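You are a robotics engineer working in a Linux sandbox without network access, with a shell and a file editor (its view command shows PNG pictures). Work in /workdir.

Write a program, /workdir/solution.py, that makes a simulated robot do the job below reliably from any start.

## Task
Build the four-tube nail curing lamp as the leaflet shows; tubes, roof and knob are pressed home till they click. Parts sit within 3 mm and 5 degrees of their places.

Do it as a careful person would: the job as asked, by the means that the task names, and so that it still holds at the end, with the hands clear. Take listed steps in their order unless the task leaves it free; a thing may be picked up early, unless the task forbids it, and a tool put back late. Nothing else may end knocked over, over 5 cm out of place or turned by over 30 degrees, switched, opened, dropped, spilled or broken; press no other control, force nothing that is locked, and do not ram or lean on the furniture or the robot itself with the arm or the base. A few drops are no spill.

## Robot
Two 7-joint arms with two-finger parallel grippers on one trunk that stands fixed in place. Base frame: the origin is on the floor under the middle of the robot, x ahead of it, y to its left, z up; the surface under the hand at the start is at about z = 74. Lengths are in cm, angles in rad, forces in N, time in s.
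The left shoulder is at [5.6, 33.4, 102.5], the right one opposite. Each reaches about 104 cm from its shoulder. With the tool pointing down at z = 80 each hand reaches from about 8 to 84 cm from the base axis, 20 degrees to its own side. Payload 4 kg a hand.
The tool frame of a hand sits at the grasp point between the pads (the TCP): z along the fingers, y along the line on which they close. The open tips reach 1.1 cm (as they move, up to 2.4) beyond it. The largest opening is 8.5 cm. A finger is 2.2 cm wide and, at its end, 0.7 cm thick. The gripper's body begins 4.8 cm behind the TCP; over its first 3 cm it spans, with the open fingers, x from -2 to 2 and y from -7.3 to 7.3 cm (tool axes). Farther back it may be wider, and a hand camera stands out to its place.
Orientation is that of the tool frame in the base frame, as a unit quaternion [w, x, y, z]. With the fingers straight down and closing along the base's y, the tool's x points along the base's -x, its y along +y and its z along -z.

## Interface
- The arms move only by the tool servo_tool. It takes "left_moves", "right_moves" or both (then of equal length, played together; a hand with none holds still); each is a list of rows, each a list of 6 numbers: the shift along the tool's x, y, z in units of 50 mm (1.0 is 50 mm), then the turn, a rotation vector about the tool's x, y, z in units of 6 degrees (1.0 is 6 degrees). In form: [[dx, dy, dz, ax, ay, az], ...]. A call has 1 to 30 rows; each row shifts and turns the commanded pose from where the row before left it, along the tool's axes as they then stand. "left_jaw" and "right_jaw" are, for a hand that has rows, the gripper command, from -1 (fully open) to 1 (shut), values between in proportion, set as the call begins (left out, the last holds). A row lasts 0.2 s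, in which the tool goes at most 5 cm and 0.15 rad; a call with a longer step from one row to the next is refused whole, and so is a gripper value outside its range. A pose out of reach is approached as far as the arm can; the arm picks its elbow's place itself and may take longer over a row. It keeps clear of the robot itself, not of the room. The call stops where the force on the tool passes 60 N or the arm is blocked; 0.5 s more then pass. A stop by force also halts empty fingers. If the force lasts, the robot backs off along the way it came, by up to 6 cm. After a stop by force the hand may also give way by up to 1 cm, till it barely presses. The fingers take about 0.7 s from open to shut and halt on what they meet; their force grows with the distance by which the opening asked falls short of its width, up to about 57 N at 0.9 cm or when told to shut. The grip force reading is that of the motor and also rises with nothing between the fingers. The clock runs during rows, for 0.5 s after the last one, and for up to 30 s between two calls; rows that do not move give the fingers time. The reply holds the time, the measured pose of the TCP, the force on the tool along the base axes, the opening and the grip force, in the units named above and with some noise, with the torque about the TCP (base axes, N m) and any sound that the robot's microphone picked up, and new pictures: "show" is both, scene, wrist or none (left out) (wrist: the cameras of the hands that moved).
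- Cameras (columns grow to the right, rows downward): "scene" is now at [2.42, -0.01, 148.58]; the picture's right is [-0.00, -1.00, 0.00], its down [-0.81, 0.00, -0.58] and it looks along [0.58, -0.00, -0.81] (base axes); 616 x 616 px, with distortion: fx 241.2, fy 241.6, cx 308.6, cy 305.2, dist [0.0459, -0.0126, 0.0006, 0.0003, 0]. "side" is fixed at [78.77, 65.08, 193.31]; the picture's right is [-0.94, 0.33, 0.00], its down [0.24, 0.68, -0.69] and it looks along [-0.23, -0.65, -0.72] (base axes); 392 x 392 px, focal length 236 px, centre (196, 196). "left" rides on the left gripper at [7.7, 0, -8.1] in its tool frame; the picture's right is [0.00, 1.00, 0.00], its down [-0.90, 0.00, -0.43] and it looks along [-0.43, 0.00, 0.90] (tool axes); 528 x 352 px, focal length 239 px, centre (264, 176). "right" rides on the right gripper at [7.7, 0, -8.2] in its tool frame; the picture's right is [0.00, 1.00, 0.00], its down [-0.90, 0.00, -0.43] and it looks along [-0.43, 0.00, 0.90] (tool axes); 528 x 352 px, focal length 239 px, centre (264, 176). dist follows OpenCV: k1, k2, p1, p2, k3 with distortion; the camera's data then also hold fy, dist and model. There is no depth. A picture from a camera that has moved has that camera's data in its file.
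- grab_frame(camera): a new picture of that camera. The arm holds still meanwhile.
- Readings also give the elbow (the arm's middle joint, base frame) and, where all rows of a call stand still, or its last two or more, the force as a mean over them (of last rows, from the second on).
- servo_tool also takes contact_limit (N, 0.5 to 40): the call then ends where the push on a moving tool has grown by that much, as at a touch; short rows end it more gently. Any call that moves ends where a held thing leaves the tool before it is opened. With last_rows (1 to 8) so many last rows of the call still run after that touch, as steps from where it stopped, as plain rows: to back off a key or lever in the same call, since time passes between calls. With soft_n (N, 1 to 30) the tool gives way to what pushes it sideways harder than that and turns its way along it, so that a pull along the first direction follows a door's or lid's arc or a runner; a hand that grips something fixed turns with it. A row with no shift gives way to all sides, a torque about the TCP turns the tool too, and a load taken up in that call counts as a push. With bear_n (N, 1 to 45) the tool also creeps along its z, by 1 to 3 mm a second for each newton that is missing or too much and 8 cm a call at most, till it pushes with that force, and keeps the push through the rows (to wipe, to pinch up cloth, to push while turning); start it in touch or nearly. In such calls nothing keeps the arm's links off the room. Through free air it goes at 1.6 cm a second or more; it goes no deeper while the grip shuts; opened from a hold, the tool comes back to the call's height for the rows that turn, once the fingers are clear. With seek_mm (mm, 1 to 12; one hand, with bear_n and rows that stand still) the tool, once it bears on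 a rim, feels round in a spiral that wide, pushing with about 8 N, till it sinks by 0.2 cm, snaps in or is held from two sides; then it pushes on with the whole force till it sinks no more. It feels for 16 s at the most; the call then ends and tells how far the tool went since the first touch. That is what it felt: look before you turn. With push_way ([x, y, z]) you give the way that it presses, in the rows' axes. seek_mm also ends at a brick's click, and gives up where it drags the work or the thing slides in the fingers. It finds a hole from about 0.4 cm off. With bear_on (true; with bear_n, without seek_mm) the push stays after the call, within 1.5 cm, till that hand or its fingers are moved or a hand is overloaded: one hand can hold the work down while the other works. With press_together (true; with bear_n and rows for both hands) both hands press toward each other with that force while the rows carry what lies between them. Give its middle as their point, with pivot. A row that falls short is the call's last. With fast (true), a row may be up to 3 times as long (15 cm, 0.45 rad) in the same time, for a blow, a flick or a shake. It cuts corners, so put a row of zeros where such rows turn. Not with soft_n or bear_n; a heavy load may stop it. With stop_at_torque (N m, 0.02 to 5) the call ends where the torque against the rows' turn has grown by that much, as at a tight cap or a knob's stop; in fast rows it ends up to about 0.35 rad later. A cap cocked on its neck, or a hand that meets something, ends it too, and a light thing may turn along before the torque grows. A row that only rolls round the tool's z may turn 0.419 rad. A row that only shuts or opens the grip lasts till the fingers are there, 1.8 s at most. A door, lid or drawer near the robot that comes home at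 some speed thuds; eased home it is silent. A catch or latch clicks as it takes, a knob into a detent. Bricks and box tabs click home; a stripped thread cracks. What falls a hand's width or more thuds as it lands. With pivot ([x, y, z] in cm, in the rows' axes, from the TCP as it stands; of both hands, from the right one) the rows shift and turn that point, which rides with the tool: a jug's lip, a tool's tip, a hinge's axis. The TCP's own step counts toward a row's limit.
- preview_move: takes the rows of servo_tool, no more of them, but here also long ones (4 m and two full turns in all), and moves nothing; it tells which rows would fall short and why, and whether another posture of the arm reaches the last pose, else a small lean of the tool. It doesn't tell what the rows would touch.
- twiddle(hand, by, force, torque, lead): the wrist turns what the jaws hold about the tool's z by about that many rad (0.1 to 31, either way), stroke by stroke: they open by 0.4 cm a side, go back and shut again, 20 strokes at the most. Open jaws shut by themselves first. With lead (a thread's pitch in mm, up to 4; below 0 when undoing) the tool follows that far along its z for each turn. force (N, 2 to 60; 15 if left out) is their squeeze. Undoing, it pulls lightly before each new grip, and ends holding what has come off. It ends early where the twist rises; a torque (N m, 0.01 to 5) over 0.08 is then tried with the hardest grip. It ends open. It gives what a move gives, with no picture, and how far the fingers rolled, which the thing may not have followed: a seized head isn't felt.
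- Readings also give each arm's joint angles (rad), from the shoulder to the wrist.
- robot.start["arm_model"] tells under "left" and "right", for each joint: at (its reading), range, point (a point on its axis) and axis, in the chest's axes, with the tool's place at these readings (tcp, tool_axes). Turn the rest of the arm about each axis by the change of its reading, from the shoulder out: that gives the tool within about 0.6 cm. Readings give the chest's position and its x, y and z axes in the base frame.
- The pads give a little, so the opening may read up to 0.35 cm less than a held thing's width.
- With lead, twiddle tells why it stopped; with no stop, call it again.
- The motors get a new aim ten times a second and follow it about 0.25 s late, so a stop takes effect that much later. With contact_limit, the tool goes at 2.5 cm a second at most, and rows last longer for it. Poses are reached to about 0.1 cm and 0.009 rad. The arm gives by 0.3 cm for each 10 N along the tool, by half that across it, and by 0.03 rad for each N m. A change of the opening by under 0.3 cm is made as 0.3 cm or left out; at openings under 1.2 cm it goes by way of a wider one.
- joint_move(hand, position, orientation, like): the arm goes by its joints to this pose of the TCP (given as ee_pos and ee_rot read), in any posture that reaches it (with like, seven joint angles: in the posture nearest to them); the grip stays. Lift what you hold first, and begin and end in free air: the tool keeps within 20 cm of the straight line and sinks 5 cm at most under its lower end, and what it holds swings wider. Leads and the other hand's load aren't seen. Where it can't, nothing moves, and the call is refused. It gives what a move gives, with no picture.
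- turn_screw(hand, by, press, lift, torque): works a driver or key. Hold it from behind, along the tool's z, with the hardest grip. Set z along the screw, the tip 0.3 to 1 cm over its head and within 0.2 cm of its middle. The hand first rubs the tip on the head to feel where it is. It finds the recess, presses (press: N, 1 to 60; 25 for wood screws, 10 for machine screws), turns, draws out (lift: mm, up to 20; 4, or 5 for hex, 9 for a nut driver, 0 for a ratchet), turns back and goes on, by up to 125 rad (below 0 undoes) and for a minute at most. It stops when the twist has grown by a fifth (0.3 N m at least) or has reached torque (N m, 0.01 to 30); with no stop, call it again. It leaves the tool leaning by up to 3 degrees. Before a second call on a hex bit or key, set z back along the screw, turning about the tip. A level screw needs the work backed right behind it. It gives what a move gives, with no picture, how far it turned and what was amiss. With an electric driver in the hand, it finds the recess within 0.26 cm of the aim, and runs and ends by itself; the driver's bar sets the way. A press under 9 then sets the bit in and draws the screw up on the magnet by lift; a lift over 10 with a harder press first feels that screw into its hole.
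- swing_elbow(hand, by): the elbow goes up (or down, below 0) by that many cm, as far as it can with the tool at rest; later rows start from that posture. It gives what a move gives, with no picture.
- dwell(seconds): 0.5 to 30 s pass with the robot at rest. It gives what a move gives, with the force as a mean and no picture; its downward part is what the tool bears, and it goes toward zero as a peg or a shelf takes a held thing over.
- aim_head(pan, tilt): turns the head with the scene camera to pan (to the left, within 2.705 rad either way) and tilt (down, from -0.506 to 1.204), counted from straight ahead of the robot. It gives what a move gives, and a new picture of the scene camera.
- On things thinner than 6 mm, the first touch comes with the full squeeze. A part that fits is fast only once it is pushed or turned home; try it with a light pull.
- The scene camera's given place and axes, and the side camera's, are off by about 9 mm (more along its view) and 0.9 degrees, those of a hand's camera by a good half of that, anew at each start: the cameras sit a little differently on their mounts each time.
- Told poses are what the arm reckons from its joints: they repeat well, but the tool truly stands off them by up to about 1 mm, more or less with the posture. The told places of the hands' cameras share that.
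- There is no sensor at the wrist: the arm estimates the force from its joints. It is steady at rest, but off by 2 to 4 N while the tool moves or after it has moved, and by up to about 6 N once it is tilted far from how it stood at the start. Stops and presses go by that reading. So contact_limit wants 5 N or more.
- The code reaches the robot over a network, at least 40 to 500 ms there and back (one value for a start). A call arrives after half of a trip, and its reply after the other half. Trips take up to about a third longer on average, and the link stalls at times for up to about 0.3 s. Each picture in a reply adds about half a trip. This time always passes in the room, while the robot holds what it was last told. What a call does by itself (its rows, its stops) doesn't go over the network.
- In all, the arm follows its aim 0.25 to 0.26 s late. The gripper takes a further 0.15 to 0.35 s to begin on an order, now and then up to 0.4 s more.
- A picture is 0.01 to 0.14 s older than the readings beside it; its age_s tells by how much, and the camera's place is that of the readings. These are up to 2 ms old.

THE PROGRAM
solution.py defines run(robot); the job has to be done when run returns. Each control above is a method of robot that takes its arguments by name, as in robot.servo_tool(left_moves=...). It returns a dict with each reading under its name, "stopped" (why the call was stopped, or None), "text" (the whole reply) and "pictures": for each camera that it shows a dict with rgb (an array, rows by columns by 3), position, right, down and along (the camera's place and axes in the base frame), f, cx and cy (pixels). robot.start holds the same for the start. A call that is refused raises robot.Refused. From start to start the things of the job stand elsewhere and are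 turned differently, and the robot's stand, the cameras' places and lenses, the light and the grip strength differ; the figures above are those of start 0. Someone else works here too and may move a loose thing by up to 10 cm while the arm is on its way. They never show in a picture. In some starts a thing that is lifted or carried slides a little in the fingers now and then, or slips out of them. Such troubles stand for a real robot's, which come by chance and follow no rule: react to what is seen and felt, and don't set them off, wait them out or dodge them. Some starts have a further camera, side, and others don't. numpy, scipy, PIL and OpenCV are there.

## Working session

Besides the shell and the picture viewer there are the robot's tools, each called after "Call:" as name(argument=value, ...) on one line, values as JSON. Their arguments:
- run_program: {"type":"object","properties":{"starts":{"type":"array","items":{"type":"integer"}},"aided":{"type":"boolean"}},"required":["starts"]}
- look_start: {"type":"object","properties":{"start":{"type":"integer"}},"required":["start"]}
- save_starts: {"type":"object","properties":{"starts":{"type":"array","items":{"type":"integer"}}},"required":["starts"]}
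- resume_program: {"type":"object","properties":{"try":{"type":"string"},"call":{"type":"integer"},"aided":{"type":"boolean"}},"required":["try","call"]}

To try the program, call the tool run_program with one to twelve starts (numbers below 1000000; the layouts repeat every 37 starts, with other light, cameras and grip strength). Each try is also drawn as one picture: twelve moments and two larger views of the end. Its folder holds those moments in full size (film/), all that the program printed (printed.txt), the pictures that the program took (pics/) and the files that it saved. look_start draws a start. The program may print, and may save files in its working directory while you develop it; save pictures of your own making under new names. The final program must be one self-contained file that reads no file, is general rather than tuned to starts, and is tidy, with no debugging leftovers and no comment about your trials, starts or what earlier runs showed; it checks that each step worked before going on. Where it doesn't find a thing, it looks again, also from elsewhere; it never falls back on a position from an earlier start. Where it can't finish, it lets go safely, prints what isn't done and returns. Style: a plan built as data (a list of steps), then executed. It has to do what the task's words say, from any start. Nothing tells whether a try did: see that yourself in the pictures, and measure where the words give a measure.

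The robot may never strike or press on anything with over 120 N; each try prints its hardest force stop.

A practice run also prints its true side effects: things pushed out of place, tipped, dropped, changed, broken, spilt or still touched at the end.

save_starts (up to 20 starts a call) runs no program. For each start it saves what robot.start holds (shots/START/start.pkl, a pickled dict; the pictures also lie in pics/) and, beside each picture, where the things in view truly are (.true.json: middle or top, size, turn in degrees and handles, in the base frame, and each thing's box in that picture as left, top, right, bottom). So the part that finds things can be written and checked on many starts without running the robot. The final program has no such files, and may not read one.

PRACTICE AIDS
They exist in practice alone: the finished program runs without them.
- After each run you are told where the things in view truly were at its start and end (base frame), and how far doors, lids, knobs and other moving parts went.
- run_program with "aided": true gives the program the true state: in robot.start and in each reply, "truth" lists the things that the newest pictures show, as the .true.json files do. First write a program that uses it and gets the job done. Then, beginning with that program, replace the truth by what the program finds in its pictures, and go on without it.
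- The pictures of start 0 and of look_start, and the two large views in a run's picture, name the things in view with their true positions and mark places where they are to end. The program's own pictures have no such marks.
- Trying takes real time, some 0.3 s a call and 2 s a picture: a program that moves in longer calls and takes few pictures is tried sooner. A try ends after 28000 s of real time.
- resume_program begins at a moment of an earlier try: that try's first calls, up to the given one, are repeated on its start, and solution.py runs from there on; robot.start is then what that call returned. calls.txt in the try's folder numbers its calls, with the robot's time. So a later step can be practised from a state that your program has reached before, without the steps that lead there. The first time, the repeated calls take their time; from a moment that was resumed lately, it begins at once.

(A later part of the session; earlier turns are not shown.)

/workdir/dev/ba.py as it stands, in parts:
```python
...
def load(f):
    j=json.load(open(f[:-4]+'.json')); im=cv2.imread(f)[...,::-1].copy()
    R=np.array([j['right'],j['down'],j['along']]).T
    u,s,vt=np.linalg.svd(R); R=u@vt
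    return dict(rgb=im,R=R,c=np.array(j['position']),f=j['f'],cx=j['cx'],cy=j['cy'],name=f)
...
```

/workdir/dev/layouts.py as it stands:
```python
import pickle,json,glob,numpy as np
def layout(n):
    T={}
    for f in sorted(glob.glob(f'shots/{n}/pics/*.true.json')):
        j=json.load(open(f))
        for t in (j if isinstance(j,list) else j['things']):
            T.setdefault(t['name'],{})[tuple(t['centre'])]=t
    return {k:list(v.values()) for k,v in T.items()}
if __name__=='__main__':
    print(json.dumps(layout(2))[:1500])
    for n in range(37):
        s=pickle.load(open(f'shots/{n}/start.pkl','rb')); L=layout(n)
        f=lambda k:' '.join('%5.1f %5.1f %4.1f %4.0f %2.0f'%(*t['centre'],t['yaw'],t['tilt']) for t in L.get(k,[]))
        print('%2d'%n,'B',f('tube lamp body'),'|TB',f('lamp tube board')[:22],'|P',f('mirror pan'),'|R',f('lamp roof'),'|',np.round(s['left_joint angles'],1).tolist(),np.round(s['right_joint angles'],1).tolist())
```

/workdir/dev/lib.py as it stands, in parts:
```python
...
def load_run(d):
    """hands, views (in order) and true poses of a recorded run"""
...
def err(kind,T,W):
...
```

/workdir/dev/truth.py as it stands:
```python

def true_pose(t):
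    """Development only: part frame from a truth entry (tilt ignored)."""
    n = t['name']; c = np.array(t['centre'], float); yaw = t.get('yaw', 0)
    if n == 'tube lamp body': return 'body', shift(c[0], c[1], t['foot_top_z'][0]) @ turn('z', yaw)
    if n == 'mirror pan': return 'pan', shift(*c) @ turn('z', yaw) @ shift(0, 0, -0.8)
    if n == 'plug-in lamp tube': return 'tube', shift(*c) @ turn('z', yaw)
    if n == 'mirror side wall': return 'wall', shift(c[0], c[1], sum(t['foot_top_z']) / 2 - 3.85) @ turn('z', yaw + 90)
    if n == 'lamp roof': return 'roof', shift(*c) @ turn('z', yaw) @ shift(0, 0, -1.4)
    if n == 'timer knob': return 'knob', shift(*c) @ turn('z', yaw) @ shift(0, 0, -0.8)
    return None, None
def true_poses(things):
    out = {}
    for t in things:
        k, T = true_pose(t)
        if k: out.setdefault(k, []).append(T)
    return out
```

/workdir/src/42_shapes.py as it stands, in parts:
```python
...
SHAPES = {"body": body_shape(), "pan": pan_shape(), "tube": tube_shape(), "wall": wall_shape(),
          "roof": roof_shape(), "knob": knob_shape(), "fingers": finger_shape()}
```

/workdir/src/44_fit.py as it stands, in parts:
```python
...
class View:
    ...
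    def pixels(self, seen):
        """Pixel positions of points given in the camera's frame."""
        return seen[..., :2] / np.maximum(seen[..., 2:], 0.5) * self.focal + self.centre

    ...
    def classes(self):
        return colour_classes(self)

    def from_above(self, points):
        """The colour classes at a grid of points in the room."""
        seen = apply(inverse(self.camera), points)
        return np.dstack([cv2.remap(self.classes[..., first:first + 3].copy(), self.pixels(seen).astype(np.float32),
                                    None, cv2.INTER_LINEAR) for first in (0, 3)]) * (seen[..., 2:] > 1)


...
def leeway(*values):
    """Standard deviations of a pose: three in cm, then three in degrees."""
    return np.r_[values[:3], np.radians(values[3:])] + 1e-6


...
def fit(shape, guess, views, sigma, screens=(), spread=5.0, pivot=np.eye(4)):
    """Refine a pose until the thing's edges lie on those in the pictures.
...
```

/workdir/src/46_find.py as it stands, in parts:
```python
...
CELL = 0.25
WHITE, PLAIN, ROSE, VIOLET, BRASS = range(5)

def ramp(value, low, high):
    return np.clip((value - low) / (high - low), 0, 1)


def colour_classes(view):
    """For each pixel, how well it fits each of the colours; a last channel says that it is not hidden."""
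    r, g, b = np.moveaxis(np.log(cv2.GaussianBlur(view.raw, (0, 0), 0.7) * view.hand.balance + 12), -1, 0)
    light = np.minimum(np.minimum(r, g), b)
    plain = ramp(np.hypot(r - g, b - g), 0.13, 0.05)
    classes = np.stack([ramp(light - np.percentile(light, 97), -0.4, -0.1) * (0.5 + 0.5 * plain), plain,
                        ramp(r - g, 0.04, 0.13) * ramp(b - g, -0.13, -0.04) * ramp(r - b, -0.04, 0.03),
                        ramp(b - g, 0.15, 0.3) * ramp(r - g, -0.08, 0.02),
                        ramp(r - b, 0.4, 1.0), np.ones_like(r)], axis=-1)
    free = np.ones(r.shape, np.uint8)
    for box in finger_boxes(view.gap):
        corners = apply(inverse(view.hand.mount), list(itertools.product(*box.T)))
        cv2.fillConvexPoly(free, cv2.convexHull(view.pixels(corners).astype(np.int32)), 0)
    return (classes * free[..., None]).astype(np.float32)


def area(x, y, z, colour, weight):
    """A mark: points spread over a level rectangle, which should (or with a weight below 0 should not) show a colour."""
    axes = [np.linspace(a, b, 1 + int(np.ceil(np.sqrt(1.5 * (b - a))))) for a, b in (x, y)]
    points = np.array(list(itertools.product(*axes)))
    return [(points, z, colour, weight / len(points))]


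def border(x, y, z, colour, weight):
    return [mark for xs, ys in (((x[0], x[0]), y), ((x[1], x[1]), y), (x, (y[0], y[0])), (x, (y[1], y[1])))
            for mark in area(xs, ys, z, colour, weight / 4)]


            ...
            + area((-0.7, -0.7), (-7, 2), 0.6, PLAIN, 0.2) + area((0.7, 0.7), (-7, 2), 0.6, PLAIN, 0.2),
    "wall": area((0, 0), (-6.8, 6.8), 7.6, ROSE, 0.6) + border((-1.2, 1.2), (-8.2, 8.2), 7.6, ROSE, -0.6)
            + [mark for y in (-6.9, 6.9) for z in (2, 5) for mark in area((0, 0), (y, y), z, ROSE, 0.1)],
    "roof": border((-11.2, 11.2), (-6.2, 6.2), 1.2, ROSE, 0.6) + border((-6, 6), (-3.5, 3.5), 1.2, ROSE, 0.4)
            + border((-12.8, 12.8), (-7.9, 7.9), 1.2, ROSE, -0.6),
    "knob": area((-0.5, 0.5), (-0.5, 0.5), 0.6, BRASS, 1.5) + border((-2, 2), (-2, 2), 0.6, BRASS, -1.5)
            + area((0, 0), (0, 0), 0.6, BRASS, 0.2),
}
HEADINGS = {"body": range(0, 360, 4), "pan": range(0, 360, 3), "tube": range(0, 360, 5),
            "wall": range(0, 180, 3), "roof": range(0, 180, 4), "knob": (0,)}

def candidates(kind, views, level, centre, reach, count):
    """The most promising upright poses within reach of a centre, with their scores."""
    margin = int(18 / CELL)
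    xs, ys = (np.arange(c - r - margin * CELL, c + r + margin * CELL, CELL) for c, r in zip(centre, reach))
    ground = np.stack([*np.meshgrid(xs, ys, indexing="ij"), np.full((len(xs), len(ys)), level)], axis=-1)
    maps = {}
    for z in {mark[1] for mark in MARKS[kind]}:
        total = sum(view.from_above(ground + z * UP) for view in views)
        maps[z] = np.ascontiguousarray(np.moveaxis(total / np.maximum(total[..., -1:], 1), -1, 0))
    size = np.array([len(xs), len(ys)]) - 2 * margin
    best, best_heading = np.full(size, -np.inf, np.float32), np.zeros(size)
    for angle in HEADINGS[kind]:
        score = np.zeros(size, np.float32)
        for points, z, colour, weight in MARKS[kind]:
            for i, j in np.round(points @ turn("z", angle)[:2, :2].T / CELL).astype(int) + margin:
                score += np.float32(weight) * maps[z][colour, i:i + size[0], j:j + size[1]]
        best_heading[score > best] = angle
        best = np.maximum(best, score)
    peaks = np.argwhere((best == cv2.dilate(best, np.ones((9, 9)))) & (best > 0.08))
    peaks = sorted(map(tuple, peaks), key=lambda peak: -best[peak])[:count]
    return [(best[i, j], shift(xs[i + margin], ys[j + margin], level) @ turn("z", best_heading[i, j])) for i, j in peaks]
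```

View /workdir/pics/m.png

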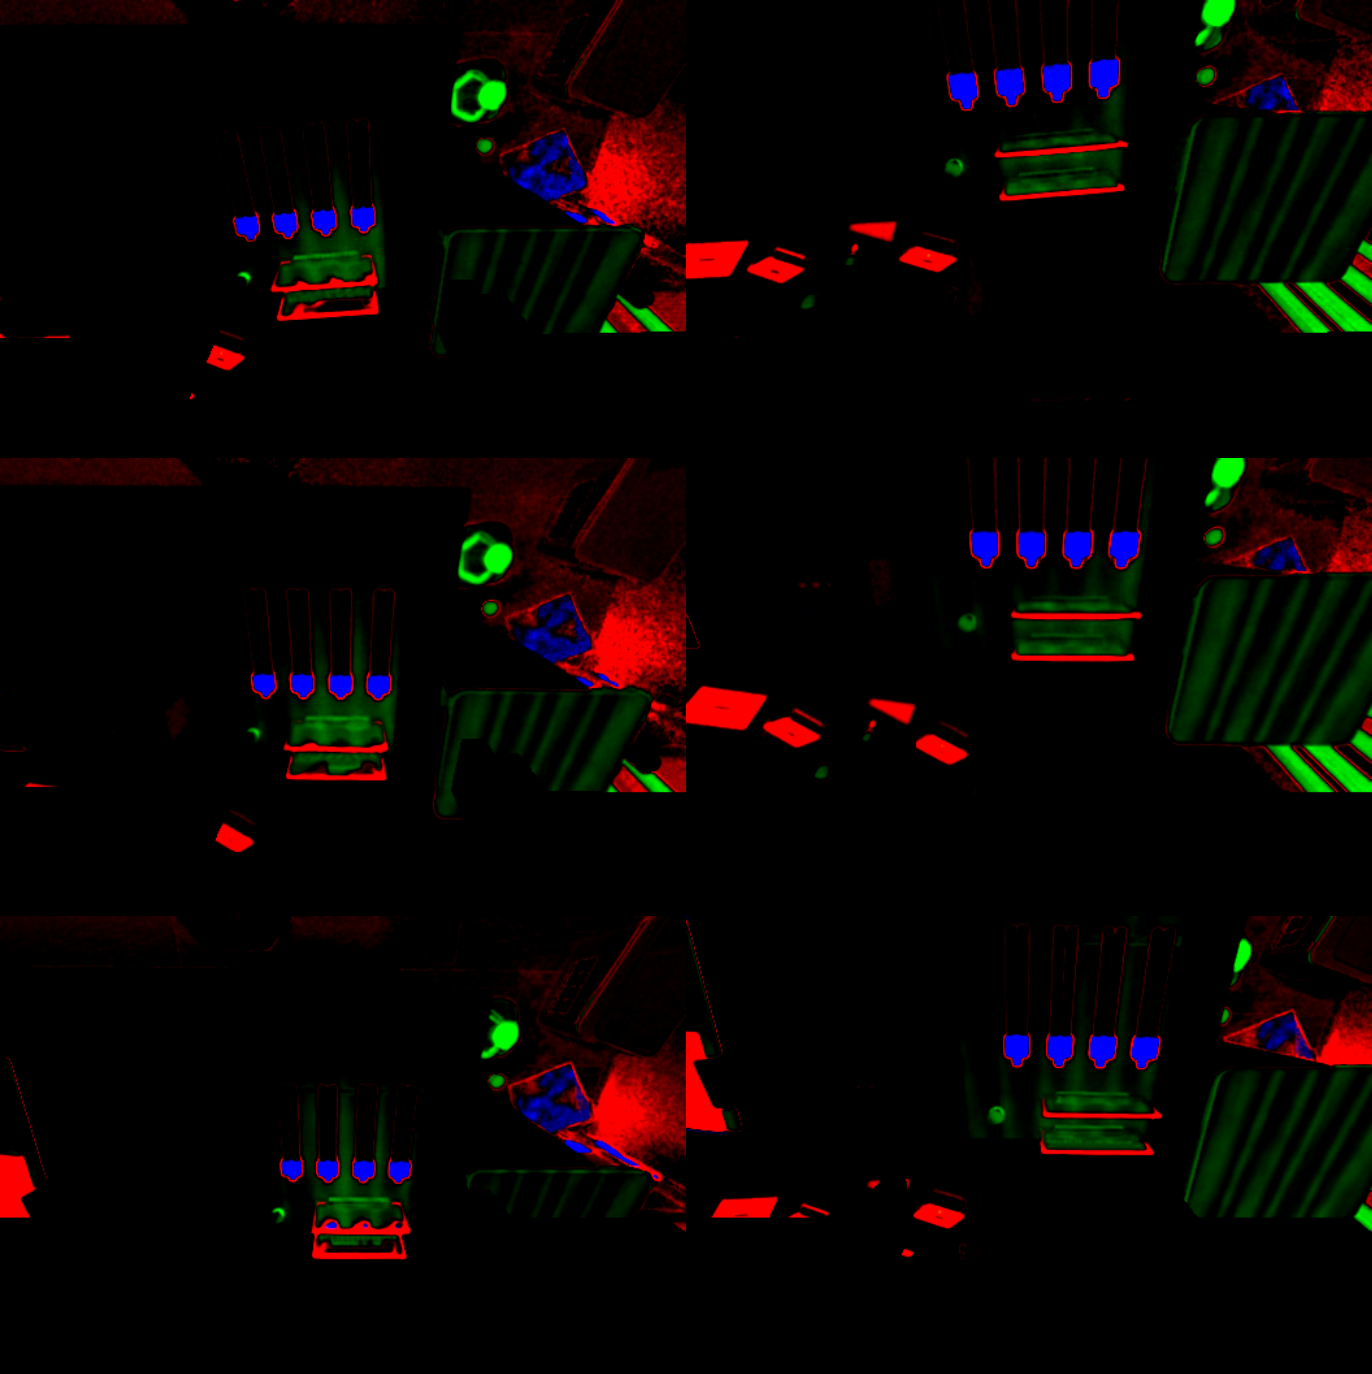

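```bash
cd /workdir && python - <<'EOF'
p='src/46_find.py'; s=open(p).read()
s=s.replace("WHITE, PLAIN, ROSE, VIOLET, BRASS = range(5)","WHITE, PLAIN, ROSE, VIOLET, BRASS, BUSY = range(6)")
s=s.replace("""ramp(r - b, 0.4, 1.0), np.ones_like(r)], axis=-1)""","""ramp(r - b, 0.35, 0.8),
                        ramp(np.hypot(*np.gradient(cv2.GaussianBlur(b, (0, 0), 1))), 0.015, 0.06), np.ones_like(r)], axis=-1)""")
a=s.index('    "wall": area'); b=s.index('    "roof": border')
s=s[:a]+'''    "wall": area((0, 0), (-6.8, 6.8), 7.6, ROSE, 1) + border((-1.4, 1.4), (-8.2, 8.2), 7.6, ROSE, -1.2),
'''+s[b:]
a=s.index('    "knob": area'); b=s.index('}\nHEADINGS')
s=s[:a]+'''    "knob": area((-0.7, 0.7), (-0.7, 0.7), 0.8, BRASS, 1) + area((-0.8, 0.8), (-0.8, 0.8), 0.8, BUSY, 0.6)
            + border((-2.3, 2.3), (-2.3, 2.3), 0.8, BRASS, -1) + border((-2.3, 2.3), (-2.3, 2.3), 0.8, BUSY, -0.8),
'''+s[b:]
open(p,'w').write(s)
p='src/44_fit.py'; s=open(p).read()
s=s.replace("""        return np.dstack([cv2.remap(self.classes[..., first:first + 3].copy(), self.pixels(seen).astype(np.float32),
                                    None, cv2.INTER_LINEAR) for first in (0, 3)]) * (seen[..., 2:] > 1)""",
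"""        pixels = self.pixels(seen).astype(np.float32)
        return np.array([cv2.remap(layer, pixels, None, cv2.INTER_LINEAR) for layer in self.classes]) * (seen[..., 2] > 1)""")
open(p,'w').write(s)
p='src/46_find.py'; s=open(p).read()
s=s.replace("np.ones_like(r)], axis=-1)","np.ones_like(r)])").replace("(classes * free[..., None])","(classes * free)")
s=s.replace("np.ascontiguousarray(np.moveaxis(total / np.maximum(total[..., -1:], 1), -1, 0))","total / np.maximum(total[-1], 1)")
open(p,'w').write(s)
EOF
cat > dev/t_parts.py <<'EOF'
exec(open('/workdir/dev/lib.py').read())
kinds=sys.argv[1].split(',')
LEVEL={'pan':1.5,'tube':1.8,'wall':.8,'roof':.8,'knob':.8}
SIG={'pan':leeway(.7,.7,.7,5,5,3),'tube':leeway(.5,.5,.3,1,1,3),'wall':leeway(.5,.5,.3,.5,1,3),'roof':leeway(.5,.5,.4,1,1,3),'knob':leeway(.5,.5,.2,.1,.1,.1)}
for d in sorted(glob.glob('runs/01[67]_*')):
    H,V,W=load_run(d); S=V[:4]
    cal=pickle.load(open('dev/cal_'+d.split('/')[-1]+'.pkl','rb'))
    for k,h in H.items(): h.mount,h.balance=cal[k]
    for kind in kinds:
        t=time.time(); n=len(W.get(kind,[]))
        C=candidates(kind,S,74+LEVEL[kind],(60,0),(28,58),n+3)
        out=[]
        for s,T in C:
            f=fit(SHAPES[kind],T,S,SIG[kind],spread=3.5)
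            e=err(kind,f.pose,W); ok=np.abs(e[:2]).max()<1
            out.append('%.2f/%.2f'%(s,f.support)+('*[%.1f %.1f %.1f %.0f]'%(*e[:3],e[5]) if ok else '(%.0f %.0f)'%tuple(T[:2,3])))
        print(d[14:],kind,' '.join(out),'%.1fs'%(time.time()-t))
EOF
for k in pan wall roof knob tube; do python dev/t_parts.py $k; done
```

```text
111 pan 0.80/0.86*[0.1 -0.0 -0.7 -0] 0.69/0.64(50 -34) 0.58/0.49(42 -30) 0.57/0.49(52 -35) 0.8s
114 pan 0.67/0.75*[-0.1 0.3 0.2 0] 0.60/0.60(56 -30) 0.51/0.32(60 -27) 0.49/0.47(56 -33) 0.9s
118 pan 0.78/0.60*[0.1 0.4 -0.6 -1] 0.69/0.43(40 -42) 0.59/0.41(40 -38) 0.48/0.39(41 -36) 0.8s
125 pan 0.79/0.88*[-0.0 0.0 -0.2 0] 0.66/0.54(48 -34) 0.53/0.57(60 -40) 0.47/0.46(59 -42) 0.8s
133 pan 0.83/0.96*[0.1 -0.1 -0.2 -0] 0.69/0.63(41 -38) 0.59/0.65(36 -46) 0.58/0.54(42 -36) 0.8s
134 pan 0.87/0.86*[0.1 0.0 -0.2 -0] 0.75/0.61(58 -36) 0.58/0.60(50 -38) 0.55/0.59(52 -24) 0.8s
141 pan 0.75/0.79*[0.3 0.1 1.0 0] 0.64/0.55(37 -47) 0.55/0.50(37 -44) 0.55/0.49(49 -51) 0.7s
145 pan 0.65/0.86*[-0.2 0.0 -0.1 0] 0.56/0.54(42 -31) 0.53/0.46(40 -34) 0.49/0.44(39 -36) 0.8s
147 pan 0.84/0.75*[-0.0 0.3 0.2 -1] 0.74/0.65(42 -27) 0.59/0.49(42 -35) 0.54/0.20(85 -15) 0.8s
21 pan 0.84/0.83*[0.1 0.1 -0.2 -0] 0.70/0.60(50 -25) 0.64/0.61(38 -29) 0.59/0.46(51 -33) 0.8s
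31 pan 0.78/0.87*[-0.1 0.1 -0.0 0] 0.68/0.62(48 -33) 0.56/0.55(48 -41) 0.56/0.55(48 -30) 0.8s
9 pan 0.84/0.91*[-0.1 -0.2 -0.0 -0] 0.72/0.57(38 -36) 0.68/0.51(38 -42) 0.62/0.44(38 -32) 0.8s
111 wall 1.00/0.76*[-0.0 0.0 0.0 1] 0.96/0.66*[0.0 0.0 -0.1 1] 0.92/0.66(43 -37) 0.82/0.57(40 -36) 0.77/0.42(66 32) 0.4s
114 wall 0.91/0.77*[-0.1 0.1 -0.2 0] 0.83/0.32(80 33) 0.83/0.65*[-0.4 -0.0 -0.2 -1] 0.68/0.14(69 -18) 0.65/0.15(69 -36) 0.4s
118 wall 1.00/0.46(34 -42) 0.97/0.72*[-0.0 -0.0 -0.3 0] 0.97/0.80*[-0.0 -0.0 0.0 0] 0.83/0.45(61 24) 0.80/0.38(66 24) 0.4s
125 wall 0.99/0.77*[-0.0 0.1 -0.1 1] 0.94/0.74*[-0.0 0.0 -0.2 0] 0.78/0.39(70 29) 0.74/0.43(65 29) 0.72/0.36(66 23) 0.4s
133 wall 0.97/0.97(34 -37) 0.97/0.76*[-0.0 0.0 -0.2 -0] 0.97/0.80*[-0.0 0.0 -0.0 -0] 0.80/0.39(61 23) 0.79/0.76(36 -33) 0.3s
134 wall 0.99/0.66(51 -31) 0.96/0.76*[0.1 0.0 -0.0 -0] 0.94/0.67*[-0.2 -0.0 -0.1 -0] 0.81/0.57(48 -32) 0.75/0.39(76 29) 0.4s
141 wall 0.97/0.84*[-0.0 -0.0 0.1 -0] 0.96/0.74*[-0.1 -0.1 -0.3 -0] 0.94/0.57(42 -48) 0.81/0.41(61 18) 0.81/0.48(61 23) 0.4s
145 wall 0.96/0.62*[0.0 -0.0 -0.1 -1] 0.96/0.79*[0.0 -0.0 -0.0 -0] 0.79/0.32(83 -14) 0.77/0.33(71 33) 0.76/0.42(66 38) 0.5s
147 wall 0.98/0.39(47 -30) 0.93/0.85*[-0.0 -0.0 0.1 -0] 0.92/0.82*[-0.0 0.0 0.1 -0] 0.75/0.44(65 33) 0.75/0.36(46 -27) 0.4s
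21 wall 1.00/0.65(43 -29) 0.99/0.81*[-0.0 0.0 0.1 -0] 0.99/0.68*[-0.0 0.1 0.0 -0] 0.79/0.43(66 38) 0.79/0.35(71 39) 0.4s
31 wall 0.97/0.78*[0.0 0.0 0.0 -0] 0.94/0.73*[0.0 0.0 -0.1 -0] 0.76/0.47(66 28) 0.74/0.38(66 23) 0.74/0.37(71 29) 0.4s
9 wall 0.98/0.73*[0.1 -0.0 -0.2 0] 0.98/0.53(43 -38) 0.93/0.77*[0.0 -0.0 -0.0 0] 0.79/0.48(43 -40) 0.79/0.39(66 33) 0.4s
111 roof 0.93/0.95*[0.2 -0.1 -0.3 0] 0.67/0.54(70 -30) 0.49/0.30(68 -26) 0.47/0.16(73 -36) 0.5s
114 roof 0.95/0.84*[0.1 -0.2 -0.1 0] 0.72/0.51(73 -29) 0.51/0.37(73 -34) 0.46/0.30(78 -32) 0.4s
118 roof 1.00/0.93*[-0.0 0.0 0.0 0] 0.52/0.43(60 -35) 0.49/0.34(65 -48) 0.49/0.33(65 -38) 0.4s
125 roof 0.98/0.94*[0.0 0.0 -0.1 -0] 0.54/0.35(61 -30) 0.53/0.13(62 -33) 0.51/0.32(59 -35) 0.4s
133 roof 0.99/0.96*[0.1 -0.0 -0.1 -0] 0.50/0.31(63 -31) 0.50/0.32(64 -42) 0.48/0.41(54 -42) 0.4s
134 roof 0.96/0.89*[0.0 0.0 -0.3 1] 0.46/0.33(74 -27) 0.46/0.38(80 -40) 0.45/0.37(80 -41) 0.4s
141 roof 1.00/0.94*[0.1 -0.0 -0.1 0] 0.53/0.38(54 -48) 0.51/0.31(62 -38) 0.50/0.34(64 -48) 0.4s
145 roof 0.97/0.88*[0.2 -0.0 -0.1 0] 0.69/0.51(64 -25) 0.50/0.33(68 -34) 0.48/0.35(69 -24) 0.4s
147 roof 0.97/0.94*[-0.1 0.0 -0.2 -0] 0.69/0.49(61 -36) 0.52/0.41(73 -34) 0.52/0.32(62 -41) 0.4s
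21 roof 0.92/0.89*[-0.1 -0.1 -0.1 -0] 0.70/0.57(64 -29) 0.47/0.30(70 -21) 0.46/0.30(70 -31) 0.5s
31 roof 0.99/0.96*[-0.1 0.0 -0.1 -0] 0.59/0.32(61 -32) 0.58/0.28(62 -38) 0.56/0.32(60 -42) 0.4s
9 roof 1.00/0.90*[-0.0 0.2 -0.3 -0] 0.71/0.65(71 -36) 0.71/0.64(71 -36) 0.69/0.51(65 -36) 0.4s
111 knob 0.97/0.56(39 52) 0.92/0.86*[-0.0 0.0 -0.1 0] 0.49/0.20(49 51) 0.44/0.43(44 52) 0.2s
114 knob 0.85/0.55(44 53) 0.69/0.57(43 48) 0.60/0.50(43 46) 0.57/0.38*[-0.2 -0.8 0.2 0] 0.2s
118 knob 0.92/0.79*[0.0 -0.0 -0.0 0] 0.80/0.49(37 46) 0.72/0.27(38 46) 0.63/0.38(36 42) 0.2s
125 knob 0.92/0.83*[-0.0 0.0 -0.0 0] 0.82/0.47(39 49) 0.61/0.37(38 43) 0.56/0.53(40 44) 0.2s
133 knob 0.86/0.78*[-0.1 -0.1 0.1 0] 0.78/0.33(38 49) 0.77/0.43(36 48) 0.59/0.41(36 44) 0.2s
134 knob 0.87/0.78*[0.1 -0.2 -0.0 0] 0.78/0.36(43 48) 0.72/0.46(43 44) 0.52/0.53(75 30) 0.2s
141 knob 0.92/0.76*[0.0 -0.1 0.2 0] 0.81/0.48(37 46) 0.66/0.35(36 42) 0.57/0.59(43 46) 0.2s
145 knob 0.77/0.24(41 53) 0.63/0.59*[-0.1 -0.1 0.1 0] 0.52/0.23(49 51) 0.51/0.27(82 52) 0.2s
147 knob 0.96/0.78*[0.0 -0.1 0.1 0] 0.83/0.41(36 50) 0.78/0.15(38 51) 0.68/0.32(36 46) 0.2s
21 knob 0.92/0.50(40 52) 0.67/0.58*[-0.1 0.1 -0.0 0] 0.61/0.41(85 7) 0.46/0.22(44 -29) 0.2s
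31 knob 0.97/0.81*[0.0 0.0 -0.1 0] 0.95/0.51(40 48) 0.52/0.45(38 44) 0.48/0.40(39 42) 0.2s
9 knob 0.81/0.39(38 51) 0.80/0.34(36 50) 0.68/0.56*[-0.0 0.1 -0.0 0] 0.66/0.30(36 46) 0.2s
111 tube 1.00/0.86*[-0.0 -0.1 -0.2 1] 1.00/0.86*[-0.0 -0.1 -0.2 1] 1.00/0.88*[-0.1 -0.0 -0.2 1] 1.00/0.88*[-0.1 -0.0 -0.2 1] 1.00/0.89*[-0.1 -0.1 -0.2 0] 1.00/0.89*[-0.1 -0.1 -0.2 0] 1.00/0.88*[-0.0 0.0 -0.2 1] 0.7s
114 tube 1.00/0.89*[-0.0 -0.3 -0.0 -1] 1.00/0.89*[-0.0 -0.2 -0.1 -1] 1.00/0.85*[-0.0 -0.4 -0.0 -0] 1.00/0.87*[-0.0 -0.4 0.0 -1] 1.00/0.86*[-0.0 -0.4 -0.1 -0] 0.80/0.35(68 47) 0.78/0.40(64 39) 0.5s
118 tube 0.99/0.86*[0.1 -0.1 -0.1 0] 0.99/0.81*[0.1 -0.1 -0.1 0] 0.97/0.83*[0.1 -0.1 0.0 0] 0.95/0.87*[0.1 -0.0 0.0 0] 0.80/0.38(50 19) 0.77/0.40(52 22) 0.77/0.37(49 24) 0.5s
125 tube 1.00/0.84*[-0.1 -0.2 -0.1 0] 1.00/0.87*[-0.0 -0.1 -0.1 0] 0.98/0.85*[-0.0 -0.1 -0.1 1] 0.94/0.87*[0.1 -0.1 -0.0 0] 0.77/0.40(56 27) 0.77/0.38(54 23) 0.76/0.42(54 29) 0.5s
133 tube 1.00/0.83*[0.0 -0.1 -0.1 -0] 1.00/0.85*[0.0 -0.0 -0.1 0] 1.00/0.86*[0.1 -0.0 -0.1 0] 0.98/0.86*[0.0 -0.1 0.1 0] 0.82/0.36(50 24) 0.80/0.36(50 18) 0.78/0.38(52 28) 0.6s
134 tube 1.00/0.85*[0.1 -0.1 -0.1 0] 1.00/0.86*[0.1 -0.2 -0.0 -0] 0.97/0.78*[0.1 -0.3 -0.0 0] 0.96/0.81*[0.1 -0.3 0.0 0] 0.78/0.38(64 29) 0.77/0.39(66 28) 0.77/0.38(64 18) 0.6s
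141 tube 0.99/0.87*[0.2 -0.2 -0.1 0] 0.99/0.81*[0.2 -0.2 -0.1 0] 0.99/0.82*[0.2 -0.1 0.1 0] 0.97/0.83*[0.1 -0.1 0.2 0] 0.80/0.40(49 24) 0.78/0.37(49 18) 0.78/0.40(49 13) 0.6s
145 tube 1.00/0.88*[0.0 -0.1 0.0 -0] 1.00/0.88*[0.0 -0.1 0.0 -1] 1.00/0.89*[0.0 -0.1 0.0 -1] 1.00/0.89*[-0.0 -0.1 -0.0 -1] 0.99/0.87*[0.0 -0.0 -0.1 -0] 0.81/0.36(55 39) 0.79/0.36(55 33) 0.6s
147 tube 1.00/0.89*[0.0 -0.1 0.1 -0] 1.00/0.84*[0.1 -0.2 0.0 -0] 0.99/0.87*[0.2 -0.1 -0.0 -0] 0.98/0.87*[0.1 -0.1 0.1 0] 0.79/0.33(51 31) 0.79/0.31(49 27) 0.77/0.34(48 32) 0.5s
21 tube 1.00/0.86*[-0.1 -0.1 0.2 -0] 1.00/0.87*[-0.1 -0.0 0.1 -0] 1.00/0.87*[-0.1 -0.0 0.1 -0] 1.00/0.88*[-0.1 -0.0 0.1 0] 1.00/0.86*[-0.1 -0.0 0.2 -0] 1.00/0.86*[-0.1 -0.1 0.2 -0] 1.00/0.85*[-0.1 -0.1 0.2 -0] 0.6s
31 tube 1.00/0.86*[-0.0 -0.0 -0.2 -0] 1.00/0.85*[-0.0 -0.0 -0.2 -0] 1.00/0.84*[0.0 -0.0 -0.1 0] 0.99/0.86*[0.0 -0.0 -0.1 0] 0.97/0.87*[0.0 -0.0 -0.1 0] 0.81/0.32(54 24) 0.79/0.37(54 30) 0.5s
9 tube 1.00/0.82*[0.0 -0.0 -0.1 0] 1.00/0.84*[-0.0 0.0 -0.0 0] 1.00/0.85*[-0.0 0.0 -0.0 0] 1.00/0.84*[0.0 -0.0 -0.1 0] 1.00/0.85*[0.1 -0.0 -0.2 0] 0.81/0.32(50 34) 0.79/0.36(50 29) 0.5s
```

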